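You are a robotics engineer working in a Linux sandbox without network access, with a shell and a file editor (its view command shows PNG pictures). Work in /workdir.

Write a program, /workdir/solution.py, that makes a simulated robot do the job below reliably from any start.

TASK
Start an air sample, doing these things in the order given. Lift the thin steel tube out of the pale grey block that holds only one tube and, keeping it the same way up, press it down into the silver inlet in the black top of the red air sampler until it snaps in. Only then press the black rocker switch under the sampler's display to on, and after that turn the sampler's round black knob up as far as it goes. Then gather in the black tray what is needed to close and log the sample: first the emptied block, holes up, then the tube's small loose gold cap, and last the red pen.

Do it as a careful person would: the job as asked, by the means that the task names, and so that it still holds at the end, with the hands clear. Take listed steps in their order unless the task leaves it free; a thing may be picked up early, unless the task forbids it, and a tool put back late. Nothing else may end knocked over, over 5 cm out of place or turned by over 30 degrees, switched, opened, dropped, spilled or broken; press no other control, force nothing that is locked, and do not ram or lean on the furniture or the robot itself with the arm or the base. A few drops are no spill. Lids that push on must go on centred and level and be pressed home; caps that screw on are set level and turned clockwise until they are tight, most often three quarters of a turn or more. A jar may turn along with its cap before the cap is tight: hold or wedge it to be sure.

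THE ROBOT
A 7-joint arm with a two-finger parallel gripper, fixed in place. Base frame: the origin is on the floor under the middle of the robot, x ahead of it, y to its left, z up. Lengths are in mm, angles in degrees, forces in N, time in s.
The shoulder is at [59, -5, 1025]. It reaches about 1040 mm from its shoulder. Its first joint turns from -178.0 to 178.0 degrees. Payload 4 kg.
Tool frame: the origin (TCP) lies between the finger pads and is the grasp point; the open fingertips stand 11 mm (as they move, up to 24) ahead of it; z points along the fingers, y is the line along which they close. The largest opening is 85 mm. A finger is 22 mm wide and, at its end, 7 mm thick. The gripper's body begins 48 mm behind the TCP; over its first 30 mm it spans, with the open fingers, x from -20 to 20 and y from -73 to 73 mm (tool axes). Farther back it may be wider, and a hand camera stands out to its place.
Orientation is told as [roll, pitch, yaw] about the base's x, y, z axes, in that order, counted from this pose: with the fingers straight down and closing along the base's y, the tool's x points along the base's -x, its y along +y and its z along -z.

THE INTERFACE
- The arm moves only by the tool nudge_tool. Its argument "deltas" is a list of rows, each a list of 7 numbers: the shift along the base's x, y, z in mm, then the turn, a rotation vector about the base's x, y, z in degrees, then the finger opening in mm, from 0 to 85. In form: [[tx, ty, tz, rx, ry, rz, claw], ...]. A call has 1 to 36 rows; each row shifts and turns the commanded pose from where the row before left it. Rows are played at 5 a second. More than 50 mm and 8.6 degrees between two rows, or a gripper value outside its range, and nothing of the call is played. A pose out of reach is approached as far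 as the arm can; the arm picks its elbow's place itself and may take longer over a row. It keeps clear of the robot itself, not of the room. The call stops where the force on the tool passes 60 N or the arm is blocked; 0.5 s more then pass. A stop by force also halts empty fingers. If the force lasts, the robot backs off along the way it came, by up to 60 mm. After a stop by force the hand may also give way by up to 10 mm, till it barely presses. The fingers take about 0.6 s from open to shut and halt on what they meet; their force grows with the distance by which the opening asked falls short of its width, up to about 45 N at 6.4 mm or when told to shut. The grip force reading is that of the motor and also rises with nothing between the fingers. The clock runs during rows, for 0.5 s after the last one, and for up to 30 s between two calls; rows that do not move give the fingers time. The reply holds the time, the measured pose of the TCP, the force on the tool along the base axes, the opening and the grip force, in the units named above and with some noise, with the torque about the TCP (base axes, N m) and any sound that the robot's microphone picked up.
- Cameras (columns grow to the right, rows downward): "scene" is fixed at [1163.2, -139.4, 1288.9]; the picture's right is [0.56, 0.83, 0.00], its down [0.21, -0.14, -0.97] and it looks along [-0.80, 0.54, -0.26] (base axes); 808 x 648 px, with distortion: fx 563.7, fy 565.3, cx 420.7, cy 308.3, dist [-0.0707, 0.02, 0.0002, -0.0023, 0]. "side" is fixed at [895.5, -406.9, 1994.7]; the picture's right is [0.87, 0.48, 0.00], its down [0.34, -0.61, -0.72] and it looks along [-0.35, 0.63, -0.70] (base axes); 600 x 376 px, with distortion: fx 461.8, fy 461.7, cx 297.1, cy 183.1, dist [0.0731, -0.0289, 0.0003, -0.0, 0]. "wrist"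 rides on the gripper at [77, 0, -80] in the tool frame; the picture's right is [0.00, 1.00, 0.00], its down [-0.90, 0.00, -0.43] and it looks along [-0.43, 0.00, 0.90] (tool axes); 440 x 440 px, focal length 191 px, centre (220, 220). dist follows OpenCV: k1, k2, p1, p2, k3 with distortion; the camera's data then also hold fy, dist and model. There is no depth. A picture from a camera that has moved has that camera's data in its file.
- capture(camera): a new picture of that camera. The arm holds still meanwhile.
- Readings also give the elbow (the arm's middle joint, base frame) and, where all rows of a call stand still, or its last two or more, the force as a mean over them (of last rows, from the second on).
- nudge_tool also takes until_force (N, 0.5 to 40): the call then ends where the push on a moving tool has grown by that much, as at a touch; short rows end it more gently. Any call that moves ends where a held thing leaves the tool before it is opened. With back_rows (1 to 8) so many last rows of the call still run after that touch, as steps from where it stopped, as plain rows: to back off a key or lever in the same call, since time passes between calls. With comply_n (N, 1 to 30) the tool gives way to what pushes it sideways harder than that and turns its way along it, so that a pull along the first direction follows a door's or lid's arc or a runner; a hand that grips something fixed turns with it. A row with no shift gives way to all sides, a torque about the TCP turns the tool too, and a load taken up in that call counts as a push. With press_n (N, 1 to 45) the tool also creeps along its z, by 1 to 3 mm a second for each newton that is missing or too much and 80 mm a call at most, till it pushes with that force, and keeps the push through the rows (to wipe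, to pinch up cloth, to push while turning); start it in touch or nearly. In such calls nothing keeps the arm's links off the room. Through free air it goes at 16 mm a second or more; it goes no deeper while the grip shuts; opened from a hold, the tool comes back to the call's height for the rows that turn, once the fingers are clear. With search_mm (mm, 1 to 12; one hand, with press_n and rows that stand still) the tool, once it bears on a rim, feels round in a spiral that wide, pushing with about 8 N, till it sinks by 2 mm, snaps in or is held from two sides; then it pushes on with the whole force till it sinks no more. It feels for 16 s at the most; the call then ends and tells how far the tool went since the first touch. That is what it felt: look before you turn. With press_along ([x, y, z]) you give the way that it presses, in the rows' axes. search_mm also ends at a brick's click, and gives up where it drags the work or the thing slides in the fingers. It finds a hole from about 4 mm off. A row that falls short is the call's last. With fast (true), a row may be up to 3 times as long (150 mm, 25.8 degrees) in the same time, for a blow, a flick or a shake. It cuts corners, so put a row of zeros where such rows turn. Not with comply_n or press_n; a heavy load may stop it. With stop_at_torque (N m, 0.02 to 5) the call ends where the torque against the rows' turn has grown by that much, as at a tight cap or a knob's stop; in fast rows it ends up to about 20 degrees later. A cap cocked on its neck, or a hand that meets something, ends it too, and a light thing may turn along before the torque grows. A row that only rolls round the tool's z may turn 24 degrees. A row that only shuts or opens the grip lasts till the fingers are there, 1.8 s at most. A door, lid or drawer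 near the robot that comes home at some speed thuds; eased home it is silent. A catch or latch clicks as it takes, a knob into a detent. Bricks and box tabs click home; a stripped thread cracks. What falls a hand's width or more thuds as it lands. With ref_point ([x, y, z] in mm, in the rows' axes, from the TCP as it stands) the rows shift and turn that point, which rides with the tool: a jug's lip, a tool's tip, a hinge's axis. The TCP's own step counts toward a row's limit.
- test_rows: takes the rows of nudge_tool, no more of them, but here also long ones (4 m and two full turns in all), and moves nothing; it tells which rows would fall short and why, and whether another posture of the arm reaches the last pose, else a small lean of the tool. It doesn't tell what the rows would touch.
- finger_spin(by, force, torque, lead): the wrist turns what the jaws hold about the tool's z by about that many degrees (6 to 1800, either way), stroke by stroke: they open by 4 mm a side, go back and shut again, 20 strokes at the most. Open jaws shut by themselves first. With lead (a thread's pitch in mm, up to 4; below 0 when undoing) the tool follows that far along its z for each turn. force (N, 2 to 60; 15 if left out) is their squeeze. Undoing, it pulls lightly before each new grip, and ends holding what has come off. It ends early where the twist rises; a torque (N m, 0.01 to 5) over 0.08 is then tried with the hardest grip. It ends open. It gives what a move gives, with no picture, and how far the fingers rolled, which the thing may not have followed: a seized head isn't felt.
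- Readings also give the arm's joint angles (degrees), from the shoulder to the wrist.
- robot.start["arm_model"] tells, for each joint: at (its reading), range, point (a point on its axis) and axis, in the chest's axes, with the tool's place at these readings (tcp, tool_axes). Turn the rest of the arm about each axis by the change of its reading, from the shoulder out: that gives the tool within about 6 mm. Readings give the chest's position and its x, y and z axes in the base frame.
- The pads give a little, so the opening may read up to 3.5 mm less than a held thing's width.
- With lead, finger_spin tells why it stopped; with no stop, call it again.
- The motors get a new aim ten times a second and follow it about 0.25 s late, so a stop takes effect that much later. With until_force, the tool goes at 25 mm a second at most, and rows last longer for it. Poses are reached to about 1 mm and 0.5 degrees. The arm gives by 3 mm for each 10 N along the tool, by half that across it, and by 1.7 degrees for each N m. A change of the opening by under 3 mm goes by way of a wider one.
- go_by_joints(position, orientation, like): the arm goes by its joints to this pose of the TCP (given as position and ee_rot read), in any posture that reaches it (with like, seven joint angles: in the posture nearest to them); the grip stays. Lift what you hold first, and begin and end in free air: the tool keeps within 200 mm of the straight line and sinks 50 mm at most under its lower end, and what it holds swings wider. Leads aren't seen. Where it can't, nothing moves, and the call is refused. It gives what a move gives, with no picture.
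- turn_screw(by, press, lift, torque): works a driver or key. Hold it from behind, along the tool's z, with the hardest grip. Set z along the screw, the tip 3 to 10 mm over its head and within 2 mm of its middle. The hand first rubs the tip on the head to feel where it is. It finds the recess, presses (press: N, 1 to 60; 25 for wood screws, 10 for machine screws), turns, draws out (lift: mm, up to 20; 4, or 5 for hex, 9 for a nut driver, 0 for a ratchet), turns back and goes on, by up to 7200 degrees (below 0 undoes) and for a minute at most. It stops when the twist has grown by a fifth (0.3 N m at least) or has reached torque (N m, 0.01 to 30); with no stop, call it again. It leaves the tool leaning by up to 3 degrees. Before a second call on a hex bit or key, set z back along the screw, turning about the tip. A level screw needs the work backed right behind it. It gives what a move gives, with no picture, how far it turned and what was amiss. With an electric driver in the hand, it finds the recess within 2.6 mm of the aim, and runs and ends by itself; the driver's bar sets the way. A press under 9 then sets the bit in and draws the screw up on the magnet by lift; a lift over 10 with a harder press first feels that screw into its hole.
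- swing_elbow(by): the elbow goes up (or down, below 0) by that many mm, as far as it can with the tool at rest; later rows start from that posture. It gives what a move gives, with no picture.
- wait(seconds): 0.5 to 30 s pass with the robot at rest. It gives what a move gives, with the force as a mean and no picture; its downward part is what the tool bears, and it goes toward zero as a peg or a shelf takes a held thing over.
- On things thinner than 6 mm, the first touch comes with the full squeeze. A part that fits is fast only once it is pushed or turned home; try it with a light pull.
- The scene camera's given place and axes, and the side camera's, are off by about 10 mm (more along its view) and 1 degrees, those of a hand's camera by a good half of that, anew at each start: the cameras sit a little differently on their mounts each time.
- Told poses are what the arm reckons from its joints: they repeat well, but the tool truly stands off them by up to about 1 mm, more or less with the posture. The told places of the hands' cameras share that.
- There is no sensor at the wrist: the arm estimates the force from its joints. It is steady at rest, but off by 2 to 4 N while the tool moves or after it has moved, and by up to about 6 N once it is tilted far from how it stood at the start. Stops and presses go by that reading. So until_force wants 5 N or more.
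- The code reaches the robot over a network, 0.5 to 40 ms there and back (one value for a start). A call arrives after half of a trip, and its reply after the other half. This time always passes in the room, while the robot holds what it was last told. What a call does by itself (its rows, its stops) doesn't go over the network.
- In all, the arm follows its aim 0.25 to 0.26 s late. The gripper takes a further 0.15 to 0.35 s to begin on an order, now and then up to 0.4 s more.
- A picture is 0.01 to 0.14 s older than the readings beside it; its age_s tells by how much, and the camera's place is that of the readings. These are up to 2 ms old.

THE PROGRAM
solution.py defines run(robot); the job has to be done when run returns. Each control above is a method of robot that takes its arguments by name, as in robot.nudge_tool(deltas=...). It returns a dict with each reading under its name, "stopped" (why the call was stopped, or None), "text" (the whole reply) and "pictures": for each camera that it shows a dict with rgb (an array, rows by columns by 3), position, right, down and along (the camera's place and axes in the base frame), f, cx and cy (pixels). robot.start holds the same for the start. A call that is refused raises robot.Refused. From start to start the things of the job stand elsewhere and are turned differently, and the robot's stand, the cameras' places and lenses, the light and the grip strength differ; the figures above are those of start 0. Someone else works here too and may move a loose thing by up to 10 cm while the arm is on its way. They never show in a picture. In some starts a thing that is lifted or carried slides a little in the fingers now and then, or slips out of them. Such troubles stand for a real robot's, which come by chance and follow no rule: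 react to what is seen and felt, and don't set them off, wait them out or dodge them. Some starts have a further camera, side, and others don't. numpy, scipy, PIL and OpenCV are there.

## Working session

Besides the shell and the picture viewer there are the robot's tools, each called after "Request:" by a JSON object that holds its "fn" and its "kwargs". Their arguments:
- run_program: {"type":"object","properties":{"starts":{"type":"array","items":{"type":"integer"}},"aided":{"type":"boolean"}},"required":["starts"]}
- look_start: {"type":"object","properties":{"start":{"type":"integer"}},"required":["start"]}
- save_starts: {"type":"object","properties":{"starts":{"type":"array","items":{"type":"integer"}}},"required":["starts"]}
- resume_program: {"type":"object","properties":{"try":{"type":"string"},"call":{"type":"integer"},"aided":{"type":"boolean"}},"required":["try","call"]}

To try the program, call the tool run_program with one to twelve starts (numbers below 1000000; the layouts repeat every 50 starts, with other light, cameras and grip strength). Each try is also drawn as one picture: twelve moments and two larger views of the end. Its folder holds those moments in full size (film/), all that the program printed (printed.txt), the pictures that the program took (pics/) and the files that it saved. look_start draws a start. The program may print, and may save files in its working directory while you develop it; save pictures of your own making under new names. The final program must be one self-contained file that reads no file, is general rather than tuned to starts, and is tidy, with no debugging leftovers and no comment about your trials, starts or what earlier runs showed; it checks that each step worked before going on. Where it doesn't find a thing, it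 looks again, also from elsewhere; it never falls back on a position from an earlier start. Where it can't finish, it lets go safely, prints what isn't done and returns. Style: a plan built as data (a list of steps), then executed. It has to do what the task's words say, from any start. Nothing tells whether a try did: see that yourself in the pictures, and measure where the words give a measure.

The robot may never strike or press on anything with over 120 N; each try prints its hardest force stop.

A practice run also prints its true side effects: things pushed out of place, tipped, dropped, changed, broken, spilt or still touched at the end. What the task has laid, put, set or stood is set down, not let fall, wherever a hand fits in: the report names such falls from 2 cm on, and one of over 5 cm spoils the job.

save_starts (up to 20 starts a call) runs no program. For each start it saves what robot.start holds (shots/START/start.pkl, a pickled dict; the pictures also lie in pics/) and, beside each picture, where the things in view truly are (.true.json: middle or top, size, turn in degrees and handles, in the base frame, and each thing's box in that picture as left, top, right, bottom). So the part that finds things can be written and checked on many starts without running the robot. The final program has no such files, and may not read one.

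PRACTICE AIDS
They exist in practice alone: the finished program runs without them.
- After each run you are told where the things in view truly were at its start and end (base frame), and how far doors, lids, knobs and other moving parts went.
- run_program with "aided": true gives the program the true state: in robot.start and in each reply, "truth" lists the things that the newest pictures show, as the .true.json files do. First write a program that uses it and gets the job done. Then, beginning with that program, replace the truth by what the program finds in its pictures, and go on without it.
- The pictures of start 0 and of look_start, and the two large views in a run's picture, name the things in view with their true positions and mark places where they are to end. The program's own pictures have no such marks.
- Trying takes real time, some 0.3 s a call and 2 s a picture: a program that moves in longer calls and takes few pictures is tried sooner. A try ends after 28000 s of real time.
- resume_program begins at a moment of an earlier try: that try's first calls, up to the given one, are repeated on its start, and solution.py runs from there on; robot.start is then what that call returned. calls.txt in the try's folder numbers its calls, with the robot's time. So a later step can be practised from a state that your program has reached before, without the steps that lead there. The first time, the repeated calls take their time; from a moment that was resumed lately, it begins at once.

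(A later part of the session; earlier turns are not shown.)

```bash
cd /workdir && mkdir -p dev && cat > dev/summ.py <<'E'
import pickle, json, glob, numpy as np, os
for i in sorted(int(x) for x in os.listdir('shots')):
    s=pickle.load(open(f'shots/{i}/start.pkl','rb'))
    th={}
    for f in glob.glob(f'shots/{i}/pics/*.true.json'):
        for t in json.load(open(f))['things']:
            if 'centre' in t: th[t['name']]=t
    print(i, s['position'], s['ee_rot'], list(s['pictures']), s['chest position'], s['pictures']['scene']['position'], s['pictures']['scene']['rgb'].shape, s['pictures']['scene']['f'])
    for n,t in th.items(): print('    ',n,t['centre'],t.get('size'),t.get('yaw'),t.get('axis',''), t.get('now',''), t.get('shut_open',''))
E
python3 dev/summ.py
```

```text
0 [371.5, -43.4, 1129.2] [0.0, 0.0, 0.0] ['scene', 'wrist', 'side'] [-0.0, -0.1, 1024.9] [1163.2 -139.4 1288.9] (648, 808, 3) 563.7
     air sampler [541.0, 667.0, 1025.0] [198.0, 169.0, 346.0] -21.0   
     sampler switch [461.0, 600.0, 1026.0] None None [-0.93, 0.36, 0.0] -11.0 [-11.0, 11.0]
     flow knob [544.0, 565.0, 1026.0] None None [0.36, 0.93, 0.0] -0.0 [0.0, 180.0]
     tube block [307.0, 624.0, 867.0] [130.0, 42.0, 30.0] -103.0   
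     tube cap [297.0, 481.0, 858.0] [13.0, 11.0, 12.0] -45.0   
     pen [364.0, 320.0, 857.0] [142.0, 12.0, 10.0] 51.0   
     black tray [587.0, 211.0, 877.0] [260.0, 190.0, 50.0] -56.0   
1 [373.8, -12.1, 1129.2] [0.0, 0.0, 0.1] ['scene', 'wrist', 'side'] [-0.2, 0.0, 1024.9] [ -33.3 1174.4 1503.2] (648, 808, 3) 587.1
     air sampler [523.0, 645.0, 1025.0] [198.0, 169.0, 346.0] -161.0   
     sampler switch [541.0, 748.0, 1026.0] None None [0.94, 0.33, 0.0] -11.0 [-11.0, 11.0]
     flow knob [455.0, 721.0, 1026.0] None None [0.33, -0.94, 0.0] -0.0 [0.0, 180.0]
     tube block [175.0, 687.0, 867.0] [130.0, 42.0, 30.0] 21.0   
     tube cap [297.0, 481.0, 858.0] [13.0, 11.0, 12.0] -45.0   
     pen [416.0, 482.0, 857.0] [142.0, 12.0, 10.0] 121.0   
     black tray [544.0, 247.0, 877.0] [260.0, 190.0, 50.0] -45.0   
2 [373.7, -8.0, 1129.1] [0.0, -0.1, 0.1] ['scene', 'wrist', 'side'] [-0.1, -0.3, 1024.9] [ 658.7 -448.8 1550.9] (648, 808, 3) 540.4
     air sampler [475.0, 678.0, 1025.0] [198.0, 169.0, 346.0] 20.0   
     sampler switch [460.0, 575.0, 1026.0] None None [-0.94, -0.35, 0.0] -11.0 [-11.0, 11.0]
     flow knob [545.0, 604.0, 1026.0] None None [-0.35, 0.94, 0.0] -0.0 [0.0, 180.0]
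     tube block [55.0, 700.0, 867.0] [130.0, 42.0, 30.0] -146.0   
     tube cap [226.0, 481.0, 858.0] [13.0, 11.0, 12.0] -45.0   
     pen [344.0, 441.0, 857.0] [142.0, 12.0, 10.0] -39.0   
     black tray [558.0, 83.0, 877.0] [260.0, 190.0, 50.0] 138.0   
3 [497.9, 23.5, 1129.5] [0.1, 0.0, 0.1] ['scene', 'wrist', 'side'] [0.2, -0.0, 1024.8] [-395.1 1428.  1648.4] (648, 808, 3) 799.7
     air sampler [407.0, 582.0, 1025.0] [198.0, 169.0, 346.0] 155.0   
     sampler switch [491.0, 644.0, 1026.0] None None [0.91, -0.42, 0.0] -11.0 [-11.0, 11.0]
     flow knob [411.0, 684.0, 1026.0] None None [-0.42, -0.91, 0.0] -0.0 [0.0, 180.0]
     tube block [28.0, 695.0, 867.0] [130.0, 42.0, 30.0] 118.0   
     tube cap [226.0, 481.0, 858.0] [13.0, 11.0, 12.0] -45.0   
     pen [300.0, 450.0, 857.0] [142.0, 12.0, 10.0] -42.0   
     black tray [460.0, 226.0, 877.0] [260.0, 190.0, 50.0] 140.0   
4 [371.7, -39.4, 1129.1] [0.0, 0.1, 0.0] ['scene', 'wrist', 'side'] [0.1, -0.1, 1024.8] [-1001.  1225.  1495.] (648, 808, 3) 839.1
     air sampler [457.0, 482.0, 1025.0] [198.0, 169.0, 346.0] 157.0   
     sampler switch [539.0, 545.0, 1026.0] None None [0.92, -0.4, 0.0] -11.0 [-11.0, 11.0]
     flow knob [458.0, 584.0, 1026.0] None None [-0.4, -0.92, 0.0] -0.0 [0.0, 180.0]
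     tube block [218.0, 598.0, 867.0] [130.0, 42.0, 30.0] -60.0   
     tube cap [262.0, 445.0, 858.0] [13.0, 11.0, 12.0] -45.0   
     pen [284.0, 351.0, 857.0] [142.0, 12.0, 10.0] 65.0   
     black tray [569.0, 127.0, 877.0] [260.0, 190.0, 50.0] -140.0   
5 [497.4, 25.6, 1130.0] [0.0, 0.0, 0.0] ['scene', 'wrist', 'side'] [-0.0, 0.0, 1025.0] [-686.9 1128.7 1446. ] (648, 808, 3) 809.6
     air sampler [423.0, 631.0, 1025.0] [198.0, 169.0, 346.0] -169.0   
     sampler switch [454.0, 730.0, 1026.0] None None [0.98, 0.19, 0.0] -11.0 [-11.0, 11.0]
     flow knob [366.0, 716.0, 1026.0] None None [0.19, -0.98, 0.0] -0.0 [0.0, 180.0]
     tube block [8.0, 583.0, 867.0] [130.0, 42.0, 30.0] -146.0   
     tube cap [191.0, 445.0, 858.0] [13.0, 11.0, 12.0] -45.0   
     pen [257.0, 288.0, 857.0] [142.0, 12.0, 10.0] -69.0   
     black tray [455.0, 124.0, 877.0] [260.0, 190.0, 50.0] -55.0   
     petri dish [552.0, 354.0, 859.0] [88.0, 88.0, 14.0] -45.0   
     beaker of silica gel [863.0, 99.0, 899.0] [75.0, 71.0, 95.0] -45.0   
     lab balance tare button [807.0, 270.0, 913.0] None None [0.27, 0.27, -0.93] -0.0 [0.0, 2.0]
6 [373.7, -29.0, 1129.2] [0.1, -0.1, -0.1] ['scene', 'wrist', 'side'] [-0.0, -0.0, 1024.7] [ 868.2 -236.5 1510.1] (648, 808, 3) 570.1
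     air sampler [473.0, 591.0, 1025.0] [198.0, 169.0, 346.0] 49.0   
     sampler switch [510.0, 494.0, 1026.0] None None [-0.65, -0.76, 0.0] -11.0 [-11.0, 11.0]
     flow knob [571.0, 560.0, 1026.0] None None [-0.76, 0.65, 0.0] -0.0 [0.0, 180.0]
     tube block [149.0, 646.0, 867.0] [130.0, 42.0, 30.0] 99.0   
     tube cap [226.0, 481.0, 858.0] [13.0, 11.0, 12.0] -45.0   
     pen [342.0, 443.0, 857.0] [142.0, 12.0, 10.0] -38.0   
     black tray [499.0, 156.0, 877.0] [260.0, 190.0, 50.0] 45.0   
7 [372.5, -29.4, 1129.2] [0.0, 0.0, 0.0] ['scene', 'wrist', 'side'] [-0.0, -0.0, 1024.7] [-441.7  476.8 1364.8] (648, 808, 3) 603.6
     air sampler [512.0, 617.0, 1025.0] [198.0, 169.0, 346.0] -81.0   
     sampler switch [414.0, 652.0, 1026.0] None None [-0.16, 0.99, 0.0] -11.0 [-11.0, 11.0]
     flow knob [426.0, 563.0, 1026.0] None None [0.99, 0.16, 0.0] -0.0 [0.0, 180.0]
     tube block [232.0, 602.0, 867.0] [130.0, 42.0, 30.0] -58.0   
     tube cap [262.0, 445.0, 858.0] [13.0, 11.0, 12.0] -45.0   
     pen [350.0, 412.0, 857.0] [142.0, 12.0, 10.0] -177.0   
     black tray [607.0, 79.0, 877.0] [260.0, 190.0, 50.0] 146.0   
8 [372.2, 28.3, 1129.0] [0.0, -0.1, 0.0] ['scene', 'wrist', 'side'] [0.1, -0.2, 1024.8] [ 896.4 -171.9 1493.5] (648, 808, 3) 538.2
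     air sampler [383.0, 676.0, 1025.0] [198.0, 169.0, 346.0] 27.0   
     sampler switch [380.0, 571.0, 1026.0] None None [-0.89, -0.45, 0.0] -11.0 [-11.0, 11.0]
     flow knob [462.0, 610.0, 1026.0] None None [-0.45, 0.89, 0.0] -0.0 [0.0, 180.0]
     tube block [59.0, 800.0, 867.0] [130.0, 42.0, 30.0] 97.0   
     tube cap [226.0, 552.0, 858.0] [13.0, 11.0, 12.0] -45.0   
     pen [228.0, 482.0, 857.0] [142.0, 12.0, 10.0] -45.0   
     black tray [490.0, 269.0, 877.0] [260.0, 190.0, 50.0] 158.0   
9 [370.9, 32.8, 1129.1] [-0.1, 0.0, 0.0] ['scene', 'wrist', 'side'] [0.0, 0.0, 1024.5] [-533.2  782.1 1424.2] (648, 808, 3) 581.1
     air sampler [355.0, 573.0, 1025.0] [198.0, 169.0, 346.0] -81.0   
     sampler switch [257.0, 609.0, 1026.0] None None [-0.15, 0.99, 0.0] -11.0 [-11.0, 11.0]
     flow knob [268.0, 519.0, 1026.0] None None [0.99, 0.15, 0.0] -0.0 [0.0, 180.0]
     tube block [99.0, 682.0, 867.0] [130.0, 42.0, 30.0] -76.0   
     tube cap [191.0, 445.0, 858.0] [13.0, 11.0, 12.0] -45.0   
     pen [200.0, 342.0, 857.0] [142.0, 12.0, 10.0] -110.0   
     black tray [455.0, 173.0, 877.0] [260.0, 190.0, 50.0] -26.0   
10 [372.4, 19.7, 1129.3] [-0.2, -0.1, 0.0] ['scene', 'wrist', 'side'] [0.1, 0.1, 1024.8] [ 811.3 -300.3 1357.4] (648, 808, 3) 618.5
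     air sampler [336.0, 626.0, 1025.0] [198.0, 169.0, 346.0] 110.0   
     sampler switch [438.0, 610.0, 1026.0] None None [0.34, -0.94, 0.0] -11.0 [-11.0, 11.0]
     flow knob [411.0, 696.0, 1026.0] None None [-0.94, -0.34, 0.0] -0.0 [0.0, 180.0]
     tube block [69.0, 769.0, 867.0] [130.0, 42.0, 30.0] 15.0   
     tube cap [226.0, 481.0, 858.0] [13.0, 11.0, 12.0] -45.0   
     pen [410.0, 376.0, 857.0] [142.0, 12.0, 10.0] -162.0   
     black tray [475.0, 202.0, 877.0] [260.0, 190.0, 50.0] -144.0   
11 [373.2, 5.5, 1129.2] [0.0, 0.0, 0.0] ['scene', 'wrist', 'side'] [-0.0, -0.1, 1024.8] [-443.8  429.8 1501.8] (648, 808, 3) 591.4
     air sampler [463.0, 768.0, 1025.0] [198.0, 169.0, 346.0] -18.0   
     sampler switch [387.0, 697.0, 1026.0] None None [-0.95, 0.31, 0.0] -11.0 [-11.0, 11.0]
     flow knob [472.0, 666.0, 1026.0] None None [0.31, 0.95, 0.0] -0.0 [0.0, 180.0]
     tube block [169.0, 672.0, 867.0] [130.0, 42.0, 30.0] -105.0   
     tube cap [262.0, 516.0, 858.0] [13.0, 11.0, 12.0] -45.0   
     pen [339.0, 373.0, 857.0] [142.0, 12.0, 10.0] -132.0   
     black tray [477.0, 243.0, 877.0] [260.0, 190.0, 50.0] -56.0   
12 [372.2, -35.1, 1128.9] [0.0, 0.0, 0.1] ['scene', 'wrist', 'side'] [0.0, 0.1, 1024.9] [ 858.2 -434.5 1302.1] (648, 808, 3) 578.7
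     air sampler [478.0, 572.0, 1025.0] [198.0, 169.0, 346.0] 19.0   
     sampler switch [460.0, 470.0, 1026.0] None None [-0.95, -0.32, 0.0] -11.0 [-11.0, 11.0]
     flow knob [546.0, 496.0, 1026.0] None None [-0.32, 0.95, 0.0] -0.0 [0.0, 180.0]
     tube block [99.0, 607.0, 867.0] [130.0, 42.0, 30.0] -104.0   
     tube cap [262.0, 445.0, 858.0] [13.0, 11.0, 12.0] -45.0   
     pen [339.0, 334.0, 857.0] [142.0, 12.0, 10.0] -172.0   
     black tray [571.0, 141.0, 877.0] [260.0, 190.0, 50.0] -58.0   
13 [373.6, -2.7, 1129.2] [0.0, 0.0, 0.0] ['scene', 'wrist', 'side'] [-0.1, -0.1, 1024.9] [-587.4  799.4 1363.3] (648, 808, 3) 625.4
     air sampler [465.0, 541.0, 1025.0] [198.0, 169.0, 346.0] -155.0   
     sampler switch [471.0, 644.0, 1026.0] None None [0.9, 0.43, 0.0] -11.0 [-11.0, 11.0]
     flow knob [388.0, 608.0, 1026.0] None None [0.43, -0.9, 0.0] -0.0 [0.0, 180.0]
     tube block [110.0, 764.0, 867.0] [130.0, 42.0, 30.0] -24.0   
     tube cap [262.0, 516.0, 858.0] [13.0, 11.0, 12.0] -45.0   
     pen [306.0, 388.0, 857.0] [142.0, 12.0, 10.0] 25.0   
     black tray [646.0, 204.0, 877.0] [260.0, 190.0, 50.0] 52.0   
14 [373.6, -12.4, 1128.7] [0.2, 0.0, 0.1] ['scene', 'wrist', 'side'] [0.2, -0.2, 1024.9] [  15.9 1231.2 1371.7] (648, 808, 3) 589.8
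     air sampler [394.0, 484.0, 1025.0] [198.0, 169.0, 346.0] 124.0   
     sampler switch [498.0, 494.0, 1026.0] None None [0.56, -0.83, 0.0] -11.0 [-11.0, 11.0]
     flow knob [449.0, 570.0, 1026.0] None None [-0.83, -0.56, 0.0] -0.0 [0.0, 180.0]
     tube block [85.0, 663.0, 867.0] [130.0, 42.0, 30.0] 17.0   
     tube cap [191.0, 445.0, 858.0] [13.0, 11.0, 12.0] -45.0   
     pen [234.0, 329.0, 857.0] [142.0, 12.0, 10.0] 108.0   
     black tray [542.0, 99.0, 877.0] [260.0, 190.0, 50.0] 147.0   
15 [371.5, 30.1, 1128.9] [-0.1, -0.1, 0.0] ['scene', 'wrist', 'side'] [-0.2, -0.1, 1025.1] [-494.4  821.8 1434.2] (648, 808, 3) 559.9
     air sampler [429.0, 735.0, 1025.0] [198.0, 169.0, 346.0] -134.0   
     sampler switch [398.0, 835.0, 1026.0] None None [0.7, 0.72, 0.0] -11.0 [-11.0, 11.0]
     flow knob [334.0, 772.0, 1026.0] None None [0.72, -0.7, 0.0] -0.0 [0.0, 180.0]
     tube block [86.0, 734.0, 867.0] [130.0, 42.0, 30.0] -163.0   
     tube cap [226.0, 552.0, 858.0] [13.0, 11.0, 12.0] -45.0   
     pen [392.0, 496.0, 857.0] [142.0, 12.0, 10.0] -108.0   
     black tray [503.0, 241.0, 877.0] [260.0, 190.0, 50.0] -125.0   
16 [373.8, -3.4, 1129.5] [0.0, -0.1, 0.1] ['scene', 'wrist', 'side'] [-0.0, 0.1, 1024.8] [-484.8  622.7 1438.2] (648, 808, 3) 624.8
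     air sampler [411.0, 675.0, 1025.0] [198.0, 169.0, 346.0] -33.0   
     sampler switch [320.0, 625.0, 1026.0] None None [-0.84, 0.54, 0.0] -11.0 [-11.0, 11.0]
     flow knob [394.0, 574.0, 1026.0] None None [0.54, 0.84, 0.0] -0.0 [0.0, 180.0]
     tube block [209.0, 641.0, 867.0] [130.0, 42.0, 30.0] -37.0   
     tube cap [226.0, 481.0, 858.0] [13.0, 11.0, 12.0] -45.0   
     pen [260.0, 338.0, 857.0] [142.0, 12.0, 10.0] 71.0   
     black tray [651.0, 151.0, 877.0] [260.0, 190.0, 50.0] 53.0   
17 [499.0, -4.1, 1129.6] [0.0, -0.1, 0.0] ['scene', 'wrist', 'side'] [0.1, 0.1, 1024.8] [-398.   929.6 1290.3] (648, 808, 3) 575.8
     air sampler [471.0, 600.0, 1025.0] [198.0, 169.0, 346.0] -131.0   
     sampler switch [434.0, 698.0, 1026.0] None None [0.65, 0.76, 0.0] -11.0 [-11.0, 11.0]
     flow knob [373.0, 631.0, 1026.0] None None [0.76, -0.65, 0.0] -0.0 [0.0, 180.0]
     tube block [164.0, 669.0, 867.0] [130.0, 42.0, 30.0] -4.0   
     tube cap [226.0, 481.0, 858.0] [13.0, 11.0, 12.0] -45.0   
     pen [211.0, 368.0, 857.0] [142.0, 12.0, 10.0] 117.0   
     black tray [639.0, 100.0, 877.0] [260.0, 190.0, 50.0] -81.0   
18 [373.2, 10.9, 1129.3] [0.0, 0.0, 0.0] ['scene', 'wrist', 'side'] [-0.1, -0.1, 1024.9] [-624.8  520.3 1415.2] (648, 808, 3) 586.6
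     air sampler [357.0, 556.0, 1025.0] [198.0, 169.0, 346.0] -140.0   
     sampler switch [337.0, 658.0, 1026.0] None None [0.77, 0.64, 0.0] -11.0 [-11.0, 11.0]
     flow knob [266.0, 603.0, 1026.0] None None [0.64, -0.77, 0.0] -0.0 [0.0, 180.0]
     tube block [6.0, 559.0, 867.0] [130.0, 42.0, 30.0] -58.0   
     tube cap [226.0, 410.0, 858.0] [13.0, 11.0, 12.0] -45.0   
     pen [319.0, 207.0, 857.0] [142.0, 12.0, 10.0] 16.0   
     black tray [573.0, 40.0, 877.0] [260.0, 190.0, 50.0] 106.0   
19 [498.9, 4.6, 1129.8] [0.0, -0.1, -0.1] ['scene', 'wrist', 'side'] [0.0, -0.1, 1024.8] [1077.9 -101.6 1492.1] (648, 808, 3) 539.4
     air sampler [339.0, 631.0, 1025.0] [198.0, 169.0, 346.0] 62.0   
     sampler switch [395.0, 544.0, 1026.0] None None [-0.48, -0.88, 0.0] -11.0 [-11.0, 11.0]
     flow knob [440.0, 621.0, 1026.0] None None [-0.88, 0.48, 0.0] -0.0 [0.0, 180.0]
     tube block [69.0, 566.0, 867.0] [130.0, 42.0, 30.0] -109.0   
     tube cap [191.0, 445.0, 858.0] [13.0, 11.0, 12.0] -45.0   
     pen [346.0, 298.0, 857.0] [142.0, 12.0, 10.0] 86.0   
     black tray [482.0, 120.0, 877.0] [260.0, 190.0, 50.0] -65.0   
     beaker of silica gel [863.0, 99.0, 899.0] [75.0, 71.0, 95.0] -45.0   
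     petri dish [552.0, 354.0, 859.0] [88.0, 88.0, 14.0] -45.0   
20 [497.6, 35.8, 1129.7] [0.1, -0.1, 0.0] ['scene', 'wrist', 'side'] [0.1, -0.0, 1024.8] [1105.9   60.  1452.5] (648, 808, 3) 593.3
     air sampler [360.0, 638.0, 1025.0] [198.0, 169.0, 346.0] 39.0   
     sampler switch [379.0, 535.0, 1026.0] None None [-0.78, -0.63, 0.0] -11.0 [-11.0, 11.0]
     flow knob [451.0, 590.0, 1026.0] None None [-0.63, 0.78, 0.0] -0.0 [0.0, 180.0]
     tube block [40.0, 643.0, 867.0] [130.0, 42.0, 30.0] 39.0   
     tube cap [156.0, 481.0, 858.0] [13.0, 11.0, 12.0] -45.0   
     pen [242.0, 402.0, 857.0] [142.0, 12.0, 10.0] 30.0   
     black tray [421.0, 187.0, 877.0] [260.0, 190.0, 50.0] -132.0   
     beaker of silica gel [827.0, 134.0, 899.0] [75.0, 71.0, 95.0] -45.0   
     lab balance tare button [772.0, 305.0, 913.0] None None [0.27, 0.27, -0.93] -0.0 [0.0, 2.0]
     petri dish [516.0, 389.0, 859.0] [88.0, 88.0, 14.0] -45.0   
21 [373.4, 1.0, 1129.2] [0.0, 0.0, -0.1] ['scene', 'wrist', 'side'] [-0.1, -0.0, 1024.9] [ 589.9 -583.7 1349.1] (648, 808, 3) 620.0
     air sampler [381.0, 632.0, 1025.0] [198.0, 169.0, 346.0] 101.0   
     sampler switch [480.0, 601.0, 1026.0] None None [0.2, -0.98, 0.0] -11.0 [-11.0, 11.0]
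     flow knob [465.0, 690.0, 1026.0] None None [-0.98, -0.2, 0.0] -0.0 [0.0, 180.0]
     tube block [27.0, 689.0, 867.0] [130.0, 42.0, 30.0] 17.0   
     tube cap [226.0, 481.0, 858.0] [13.0, 11.0, 12.0] -45.0   
     pen [334.0, 264.0, 857.0] [142.0, 12.0, 10.0] 21.0   
     black tray [640.0, 136.0, 877.0] [260.0, 190.0, 50.0] -141.0   
22 [372.9, -11.5, 1128.9] [-0.1, 0.1, 0.1] ['scene', 'wrist', 'side'] [0.0, 0.2, 1025.0] [ 365.4  208.5 2121.9] (648, 808, 3) 546.0
     air sampler [410.0, 641.0, 1025.0] [198.0, 169.0, 346.0] 39.0   
     sampler switch [428.0, 538.0, 1026.0] None None [-0.78, -0.63, 0.0] -11.0 [-11.0, 11.0]
     flow knob [500.0, 593.0, 1026.0] None None [-0.63, 0.78, 0.0] -0.0 [0.0, 180.0]
     tube block [113.0, 682.0, 867.0] [130.0, 42.0, 30.0] 92.0   
     tube cap [262.0, 516.0, 858.0] [13.0, 11.0, 12.0] -45.0   
     pen [303.0, 375.0, 857.0] [142.0, 12.0, 10.0] -109.0   
     black tray [614.0, 132.0, 877.0] [260.0, 190.0, 50.0] 140.0   
23 [374.0, -8.5, 1129.8] [0.0, -0.1, 0.0] ['scene', 'wrist', 'side'] [-0.2, 0.1, 1024.9] [ 996.7 -198.5 1372.1] (648, 808, 3) 550.7
     air sampler [450.0, 676.0, 1025.0] [198.0, 169.0, 346.0] 76.0   
     sampler switch [526.0, 605.0, 1026.0] None None [-0.25, -0.97, 0.0] -11.0 [-11.0, 11.0]
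     flow knob [551.0, 691.0, 1026.0] None None [-0.97, 0.25, 0.0] -0.0 [0.0, 180.0]
     tube block [150.0, 680.0, 867.0] [130.0, 42.0, 30.0] -115.0   
     tube cap [262.0, 516.0, 858.0] [13.0, 11.0, 12.0] -45.0   
     pen [300.0, 417.0, 857.0] [142.0, 12.0, 10.0] 178.0   
     black tray [523.0, 223.0, 877.0] [260.0, 190.0, 50.0] 125.0   
24 [373.7, -0.7, 1129.3] [0.0, 0.0, -0.2] ['scene', 'wrist', 'side'] [0.0, 0.0, 1024.9] [ 580.9 -498.7 1391.3] (648, 808, 3) 584.3
     air sampler [380.0, 742.0, 1025.0] [198.0, 169.0, 346.0] 47.0   
     sampler switch [414.0, 643.0, 1026.0] None None [-0.68, -0.73, 0.0] -11.0 [-11.0, 11.0]
     flow knob [477.0, 707.0, 1026.0] None None [-0.73, 0.68, 0.0] -0.0 [0.0, 180.0]
     tube block [211.0, 688.0, 867.0] [130.0, 42.0, 30.0] 151.0   
     tube cap [226.0, 552.0, 858.0] [13.0, 11.0, 12.0] -45.0   
     pen [294.0, 423.0, 857.0] [142.0, 12.0, 10.0] -162.0   
     black tray [635.0, 181.0, 877.0] [260.0, 190.0, 50.0] 37.0   
25 [490.0, -97.2, 1129.1] [-0.3, -0.2, 0.0] ['scene', 'wrist', 'side'] [-0.0, 0.0, 1024.8] [ 669.4 1724.4 1488.6] (648, 808, 3) 839.1
     air sampler [656.0, 150.0, 1025.0] [198.0, 169.0, 346.0] 93.0   
     sampler switch [749.0, 105.0, 1026.0] None None [0.05, -1.0, 0.0] -11.0 [-11.0, 11.0]
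     flow knob [748.0, 195.0, 1026.0] None None [-1.0, -0.05, 0.0] -0.0 [0.0, 180.0]
     tube block [436.0, 444.0, 867.0] [130.0, 42.0, 30.0] 18.0   
     tube cap [450.0, 180.0, 858.0] [13.0, 11.0, 12.0] -90.0   
     pen [444.0, 58.0, 857.0] [142.0, 12.0, 10.0] -119.0   
     black tray [425.0, -228.0, 877.0] [260.0, 190.0, 50.0] -58.0   
     petri dish [640.0, -140.0, 859.0] [88.0, 88.0, 14.0] -90.0   
     ink pad [820.0, -80.0, 860.0] [110.0, 144.0, 16.0] -90.0   
     lab balance tare button [761.0, -380.0, 913.0] None None [0.38, 0.0, -0.93] -0.0 [0.0, 2.0]
26 [373.4, -19.7, 1129.3] [0.0, 0.0, -0.1] ['scene', 'wrist', 'side'] [0.1, -0.2, 1025.1] [-401.3  663.7 1502.6] (648, 808, 3) 609.9
     air sampler [416.0, 557.0, 1025.0] [198.0, 169.0, 346.0] -132.0   
     sampler switch [382.0, 655.0, 1026.0] None None [0.67, 0.74, 0.0] -11.0 [-11.0, 11.0]
     flow knob [319.0, 590.0, 1026.0] None None [0.74, -0.67, 0.0] -0.0 [0.0, 180.0]
     tube block [221.0, 603.0, 867.0] [130.0, 42.0, 30.0] 59.0   
     tube cap [262.0, 445.0, 858.0] [13.0, 11.0, 12.0] -45.0   
     pen [280.0, 311.0, 857.0] [142.0, 12.0, 10.0] -106.0   
     black tray [653.0, 114.0, 877.0] [260.0, 190.0, 50.0] -136.0   
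27 [373.7, -9.2, 1129.0] [0.0, -0.1, 0.0] ['scene', 'wrist', 'side'] [-0.1, 0.1, 1024.7] [1072.6  -69.8 1491.9] (648, 808, 3) 631.1
     air sampler [450.0, 681.0, 1025.0] [198.0, 169.0, 346.0] 3.0   
     sampler switch [405.0, 588.0, 1026.0] None None [-1.0, -0.05, 0.0] -11.0 [-11.0, 11.0]
     flow knob [495.0, 589.0, 1026.0] None None [-0.05, 1.0, 0.0] -0.0 [0.0, 180.0]
     tube block [122.0, 602.0, 867.0] [130.0, 42.0, 30.0] 18.0   
     tube cap [262.0, 445.0, 858.0] [13.0, 11.0, 12.0] -45.0   
     pen [321.0, 378.0, 857.0] [142.0, 12.0, 10.0] -153.0   
     black tray [501.0, 158.0, 877.0] [260.0, 190.0, 50.0] -136.0   
28 [488.0, -103.3, 1129.3] [0.0, 0.0, 0.0] ['scene', 'wrist', 'side'] [0.2, -0.0, 1024.8] [ 487.4 -864.3 1419. ] (648, 808, 3) 600.8
     air sampler [655.0, 181.0, 1025.0] [198.0, 169.0, 346.0] 18.0   
     sampler switch [636.0, 78.0, 1026.0] None None [-0.95, -0.31, 0.0] -11.0 [-11.0, 11.0]
     flow knob [722.0, 103.0, 1026.0] None None [-0.31, 0.95, 0.0] -0.0 [0.0, 180.0]
     tube block [520.0, 494.0, 867.0] [130.0, 42.0, 30.0] 104.0   
     tube cap [500.0, 180.0, 858.0] [13.0, 11.0, 12.0] -90.0   
     pen [447.0, 74.0, 857.0] [142.0, 12.0, 10.0] -146.0   
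     black tray [498.0, -255.0, 877.0] [260.0, 190.0, 50.0] 84.0   
     petri dish [690.0, -140.0, 859.0] [88.0, 88.0, 14.0] -90.0   
29 [373.8, -4.6, 1129.1] [-0.1, -0.1, 0.0] ['scene', 'wrist', 'side'] [0.1, -0.1, 1024.8] [ 661.6  178.8 2045.3] (648, 808, 3) 629.5
     air sampler [362.0, 568.0, 1025.0] [198.0, 169.0, 346.0] 115.0   
     sampler switch [465.0, 561.0, 1026.0] None None [0.42, -0.91, 0.0] -11.0 [-11.0, 11.0]
     flow knob [430.0, 644.0, 1026.0] None None [-0.91, -0.42, 0.0] -0.0 [0.0, 180.0]
     tube block [75.0, 659.0, 867.0] [130.0, 42.0, 30.0] -16.0   
     tube cap [191.0, 445.0, 858.0] [13.0, 11.0, 12.0] -45.0   
     pen [417.0, 303.0, 857.0] [142.0, 12.0, 10.0] -123.0   
     black tray [537.0, 112.0, 877.0] [260.0, 190.0, 50.0] -49.0   
30 [491.9, -83.0, 1128.9] [0.0, 0.0, 0.0] ['scene', 'wrist', 'side'] [-0.1, 0.1, 1024.8] [ 573.4 -802.6 1330.8] (648, 808, 3) 540.7
     air sampler [666.0, 166.0, 1025.0] [198.0, 169.0, 346.0] 27.0   
     sampler switch [664.0, 62.0, 1026.0] None None [-0.89, -0.46, 0.0] -11.0 [-11.0, 11.0]
     flow knob [745.0, 100.0, 1026.0] None None [-0.46, 0.89, 0.0] -0.0 [0.0, 180.0]
     tube block [529.0, 566.0, 867.0] [130.0, 42.0, 30.0] 63.0   
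     tube cap [500.0, 230.0, 858.0] [13.0, 11.0, 12.0] -90.0   
     pen [447.0, 122.0, 857.0] [142.0, 12.0, 10.0] 178.0   
     black tray [456.0, -176.0, 877.0] [260.0, 190.0, 50.0] 80.0   
     petri dish [690.0, -90.0, 859.0] [88.0, 88.0, 14.0] -90.0   
31 [372.9, 6.3, 1129.0] [-0.3, 0.0, 0.0] ['scene', 'wrist', 'side'] [0.1, -0.1, 1024.8] [-444.4  924.5 1380.6] (648, 808, 3) 550.2
     air sampler [445.0, 618.0, 1025.0] [198.0, 169.0, 346.0] 172.0   
     sampler switch [507.0, 702.0, 1026.0] None None [0.99, -0.14, 0.0] -11.0 [-11.0, 11.0]
     flow knob [418.0, 717.0, 1026.0] None None [-0.14, -0.99, 0.0] -0.0 [0.0, 180.0]
     tube block [65.0, 697.0, 867.0] [130.0, 42.0, 30.0] 23.0   
     tube cap [226.0, 481.0, 858.0] [13.0, 11.0, 12.0] -45.0   
     pen [304.0, 457.0, 857.0] [142.0, 12.0, 10.0] 74.0   
     black tray [602.0, 161.0, 877.0] [260.0, 190.0, 50.0] 43.0   
32 [371.3, -48.6, 1129.6] [-0.1, -0.1, 0.1] ['scene', 'wrist', 'side'] [-0.1, 0.0, 1024.9] [-393.7 1513.3 1440.4] (648, 808, 3) 839.1
     air sampler [709.0, 180.0, 1025.0] [198.0, 169.0, 346.0] -166.0   
     sampler switch [736.0, 281.0, 1026.0] None None [0.97, 0.24, 0.0] -11.0 [-11.0, 11.0]
     flow knob [647.0, 262.0, 1026.0] None None [0.24, -0.97, 0.0] -0.0 [0.0, 180.0]
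     tube block [437.0, 446.0, 867.0] [130.0, 42.0, 30.0] -24.0   
     tube cap [450.0, 180.0, 858.0] [13.0, 11.0, 12.0] -90.0   
     pen [587.0, 30.0, 857.0] [142.0, 12.0, 10.0] -9.0   
     black tray [426.0, -132.0, 877.0] [260.0, 190.0, 50.0] -11.0   
     petri dish [640.0, -140.0, 859.0] [88.0, 88.0, 14.0] -90.0   
33 [373.2, 9.7, 1129.3] [0.0, 0.0, 0.0] ['scene', 'wrist', 'side'] [0.1, 0.0, 1024.8] [ 923.  -290.4 1313.4] (648, 808, 3) 552.8
     air sampler [377.0, 609.0, 1025.0] [198.0, 169.0, 346.0] 79.0   
     sampler switch [458.0, 543.0, 1026.0] None None [-0.19, -0.98, 0.0] -11.0 [-11.0, 11.0]
     flow knob [477.0, 631.0, 1026.0] None None [-0.98, 0.19, 0.0] -0.0 [0.0, 180.0]
     tube block [37.0, 699.0, 867.0] [130.0, 42.0, 30.0] 61.0   
     tube cap [226.0, 481.0, 858.0] [13.0, 11.0, 12.0] -45.0   
     pen [262.0, 375.0, 857.0] [142.0, 12.0, 10.0] 162.0   
     black tray [479.0, 167.0, 877.0] [260.0, 190.0, 50.0] 123.0   
34 [487.7, -103.6, 1129.6] [0.0, 0.0, 0.0] ['scene', 'wrist', 'side'] [-0.1, -0.1, 1025.0] [-139.   674.9 1476.4] (648, 808, 3) 652.6
     air sampler [774.0, 108.0, 1025.0] [198.0, 169.0, 346.0] -78.0   
     sampler switch [674.0, 138.0, 1026.0] None None [-0.21, 0.98, 0.0] -11.0 [-11.0, 11.0]
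     flow knob [691.0, 49.0, 1026.0] None None [0.98, 0.21, 0.0] -0.0 [0.0, 180.0]
     tube block [559.0, 480.0, 867.0] [130.0, 42.0, 30.0] -91.0   
     tube cap [500.0, 180.0, 858.0] [13.0, 11.0, 12.0] -90.0   
     pen [614.0, 129.0, 857.0] [142.0, 12.0, 10.0] -101.0   
     black tray [488.0, -140.0, 877.0] [260.0, 190.0, 50.0] 173.0   
     petri dish [690.0, -140.0, 859.0] [88.0, 88.0, 14.0] -90.0   
35 [373.6, -14.8, 1129.5] [0.0, -0.1, 0.0] ['scene', 'wrist', 'side'] [-0.0, 0.1, 1024.8] [ 829.1 -376.5 1448.3] (648, 808, 3) 588.5
     air sampler [406.0, 666.0, 1025.0] [198.0, 169.0, 346.0] 64.0   
     sampler switch [467.0, 581.0, 1026.0] None None [-0.43, -0.9, 0.0] -11.0 [-11.0, 11.0]
     flow knob [508.0, 661.0, 1026.0] None None [-0.9, 0.43, 0.0] -0.0 [0.0, 180.0]
     tube block [229.0, 602.0, 867.0] [130.0, 42.0, 30.0] -37.0   
     tube cap [226.0, 481.0, 858.0] [13.0, 11.0, 12.0] -45.0   
     pen [279.0, 380.0, 857.0] [142.0, 12.0, 10.0] -81.0   
     black tray [560.0, 164.0, 877.0] [260.0, 190.0, 50.0] 136.0   
36 [372.0, -34.6, 1129.4] [0.0, 0.0, 0.1] ['scene', 'wrist', 'side'] [0.1, -0.1, 1024.5] [ 696.5 -534.3 1394.6] (648, 808, 3) 597.7
     air sampler [509.0, 682.0, 1025.0] [198.0, 169.0, 346.0] 16.0   
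     sampler switch [487.0, 581.0, 1026.0] None None [-0.96, -0.28, 0.0] -11.0 [-11.0, 11.0]
     flow knob [574.0, 603.0, 1026.0] None None [-0.28, 0.96, 0.0] -0.0 [0.0, 180.0]
     tube block [250.0, 640.0, 867.0] [130.0, 42.0, 30.0] -57.0   
     tube cap [262.0, 516.0, 858.0] [13.0, 11.0, 12.0] -45.0   
     pen [386.0, 462.0, 857.0] [142.0, 12.0, 10.0] -51.0   
     black tray [665.0, 117.0, 877.0] [260.0, 190.0, 50.0] -32.0   
37 [490.2, -92.1, 1129.3] [0.0, 0.0, 0.0] ['scene', 'wrist', 'side'] [0.0, -0.1, 1025.0] [-398.8  965.  1654.9] (648, 808, 3) 830.0
     air sampler [662.0, 149.0, 1025.0] [198.0, 169.0, 346.0] -76.0   
     sampler switch [561.0, 176.0, 1026.0] None None [-0.24, 0.97, 0.0] -11.0 [-11.0, 11.0]
     flow knob [580.0, 88.0, 1026.0] None None [0.97, 0.24, 0.0] -0.0 [0.0, 180.0]
     tube block [428.0, 458.0, 867.0] [130.0, 42.0, 30.0] -39.0   
     tube cap [500.0, 230.0, 858.0] [13.0, 11.0, 12.0] -90.0   
     pen [390.0, -20.0, 857.0] [142.0, 12.0, 10.0] -89.0   
     black tray [486.0, -269.0, 877.0] [260.0, 190.0, 50.0] -4.0   
     petri dish [690.0, -90.0, 859.0] [88.0, 88.0, 14.0] -90.0   
     safety drawer [543.0, -245.0, 719.0] None None [-1.0, 0.0, 0.0] 0.0 [0.0, 360.0]
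38 [490.5, -87.2, 1128.5] [-0.1, 0.2, 0.1] ['scene', 'wrist', 'side'] [-0.0, -0.1, 1024.9] [ 630.9 -787.3 1468.1] (648, 808, 3) 533.1
     air sampler [727.0, 164.0, 1025.0] [198.0, 169.0, 346.0] 63.0   
     sampler switch [786.0, 78.0, 1026.0] None None [-0.45, -0.89, 0.0] -11.0 [-11.0, 11.0]
     flow knob [829.0, 157.0, 1026.0] None None [-0.89, 0.45, 0.0] -0.0 [0.0, 180.0]
     tube block [465.0, 547.0, 867.0] [130.0, 42.0, 30.0] 15.0   
     tube cap [450.0, 180.0, 858.0] [13.0, 11.0, 12.0] -90.0   
     pen [409.0, 91.0, 857.0] [142.0, 12.0, 10.0] 114.0   
     black tray [448.0, -192.0, 877.0] [260.0, 190.0, 50.0] -69.0   
     petri dish [640.0, -140.0, 859.0] [88.0, 88.0, 14.0] -90.0   
     ink pad [820.0, -80.0, 860.0] [110.0, 144.0, 16.0] -90.0   
39 [369.8, -55.4, 1129.4] [-0.1, 0.0, 0.1] ['scene', 'wrist', 'side'] [-0.1, -0.0, 1024.8] [ 323.4 1018.8 1441.4] (648, 808, 3) 557.7
     air sampler [780.0, 177.0, 1025.0] [198.0, 169.0, 346.0] 166.0   
     sampler switch [851.0, 253.0, 1026.0] None None [0.97, -0.24, 0.0] -11.0 [-11.0, 11.0]
     flow knob [764.0, 278.0, 1026.0] None None [-0.24, -0.97, 0.0] -0.0 [0.0, 180.0]
     tube block [526.0, 504.0, 867.0] [130.0, 42.0, 30.0] 15.0   
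     tube cap [500.0, 180.0, 858.0] [13.0, 11.0, 12.0] -90.0   
     pen [540.0, 61.0, 857.0] [142.0, 12.0, 10.0] -176.0   
     black tray [478.0, -136.0, 877.0] [260.0, 190.0, 50.0] 9.0   
     petri dish [690.0, -140.0, 859.0] [88.0, 88.0, 14.0] -90.0   
```

```bash
cd /workdir && cat > dev/mont.py <<'E'
import sys, cv2, numpy as np
def mont(files, cols, out, size=None, labels=None):
    ims=[cv2.imread(f) if isinstance(f,str) else f for f in files]
    if size: ims=[cv2.resize(i,size,interpolation=cv2.INTER_AREA if i.shape[1]>size[0] else cv2.INTER_CUBIC) for i in ims]
    h=max(i.shape[0] for i in ims); w=max(i.shape[1] for i in ims)
    rows=(len(ims)+cols-1)//cols
    M=np.zeros((rows*h,cols*w,3),np.uint8)
    for k,i in enumerate(ims):
        i=i.copy()
        if labels: cv2.putText(i,str(labels[k]),(5,20),0,0.6,(0,255,255),2)
        M[k//cols*h:k//cols*h+i.shape[0],k%cols*w:k%cols*w+i.shape[1]]=i
    cv2.imwrite(out,M)
if __name__=='__main__':
    mont(sys.argv[3:],int(sys.argv[2]),sys.argv[1],labels=[f.split('/')[-1] for f in sys.argv[3:]])
E
python3 -c "
import sys; sys.path.insert(0,'dev')
from mont import mont
mont([f'shots/{i}/pics/000_scene.png' for i in (1,2,3,4)],2,'dev/a.png',labels=[1,2,3,4])
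mont([f'shots/{i}/pics/000_scene.png' for i in (10,22,25,38)],2,'dev/b.png',labels=[10,22,25,38])
mont([f'shots/{i}/pics/000_side.png' for i in (1,2,3,4,10,22,25,38,39)],3,'dev/c.png',labels=[1,2,3,4,10,22,25,38,39])
"
```

```text
(no output)
```

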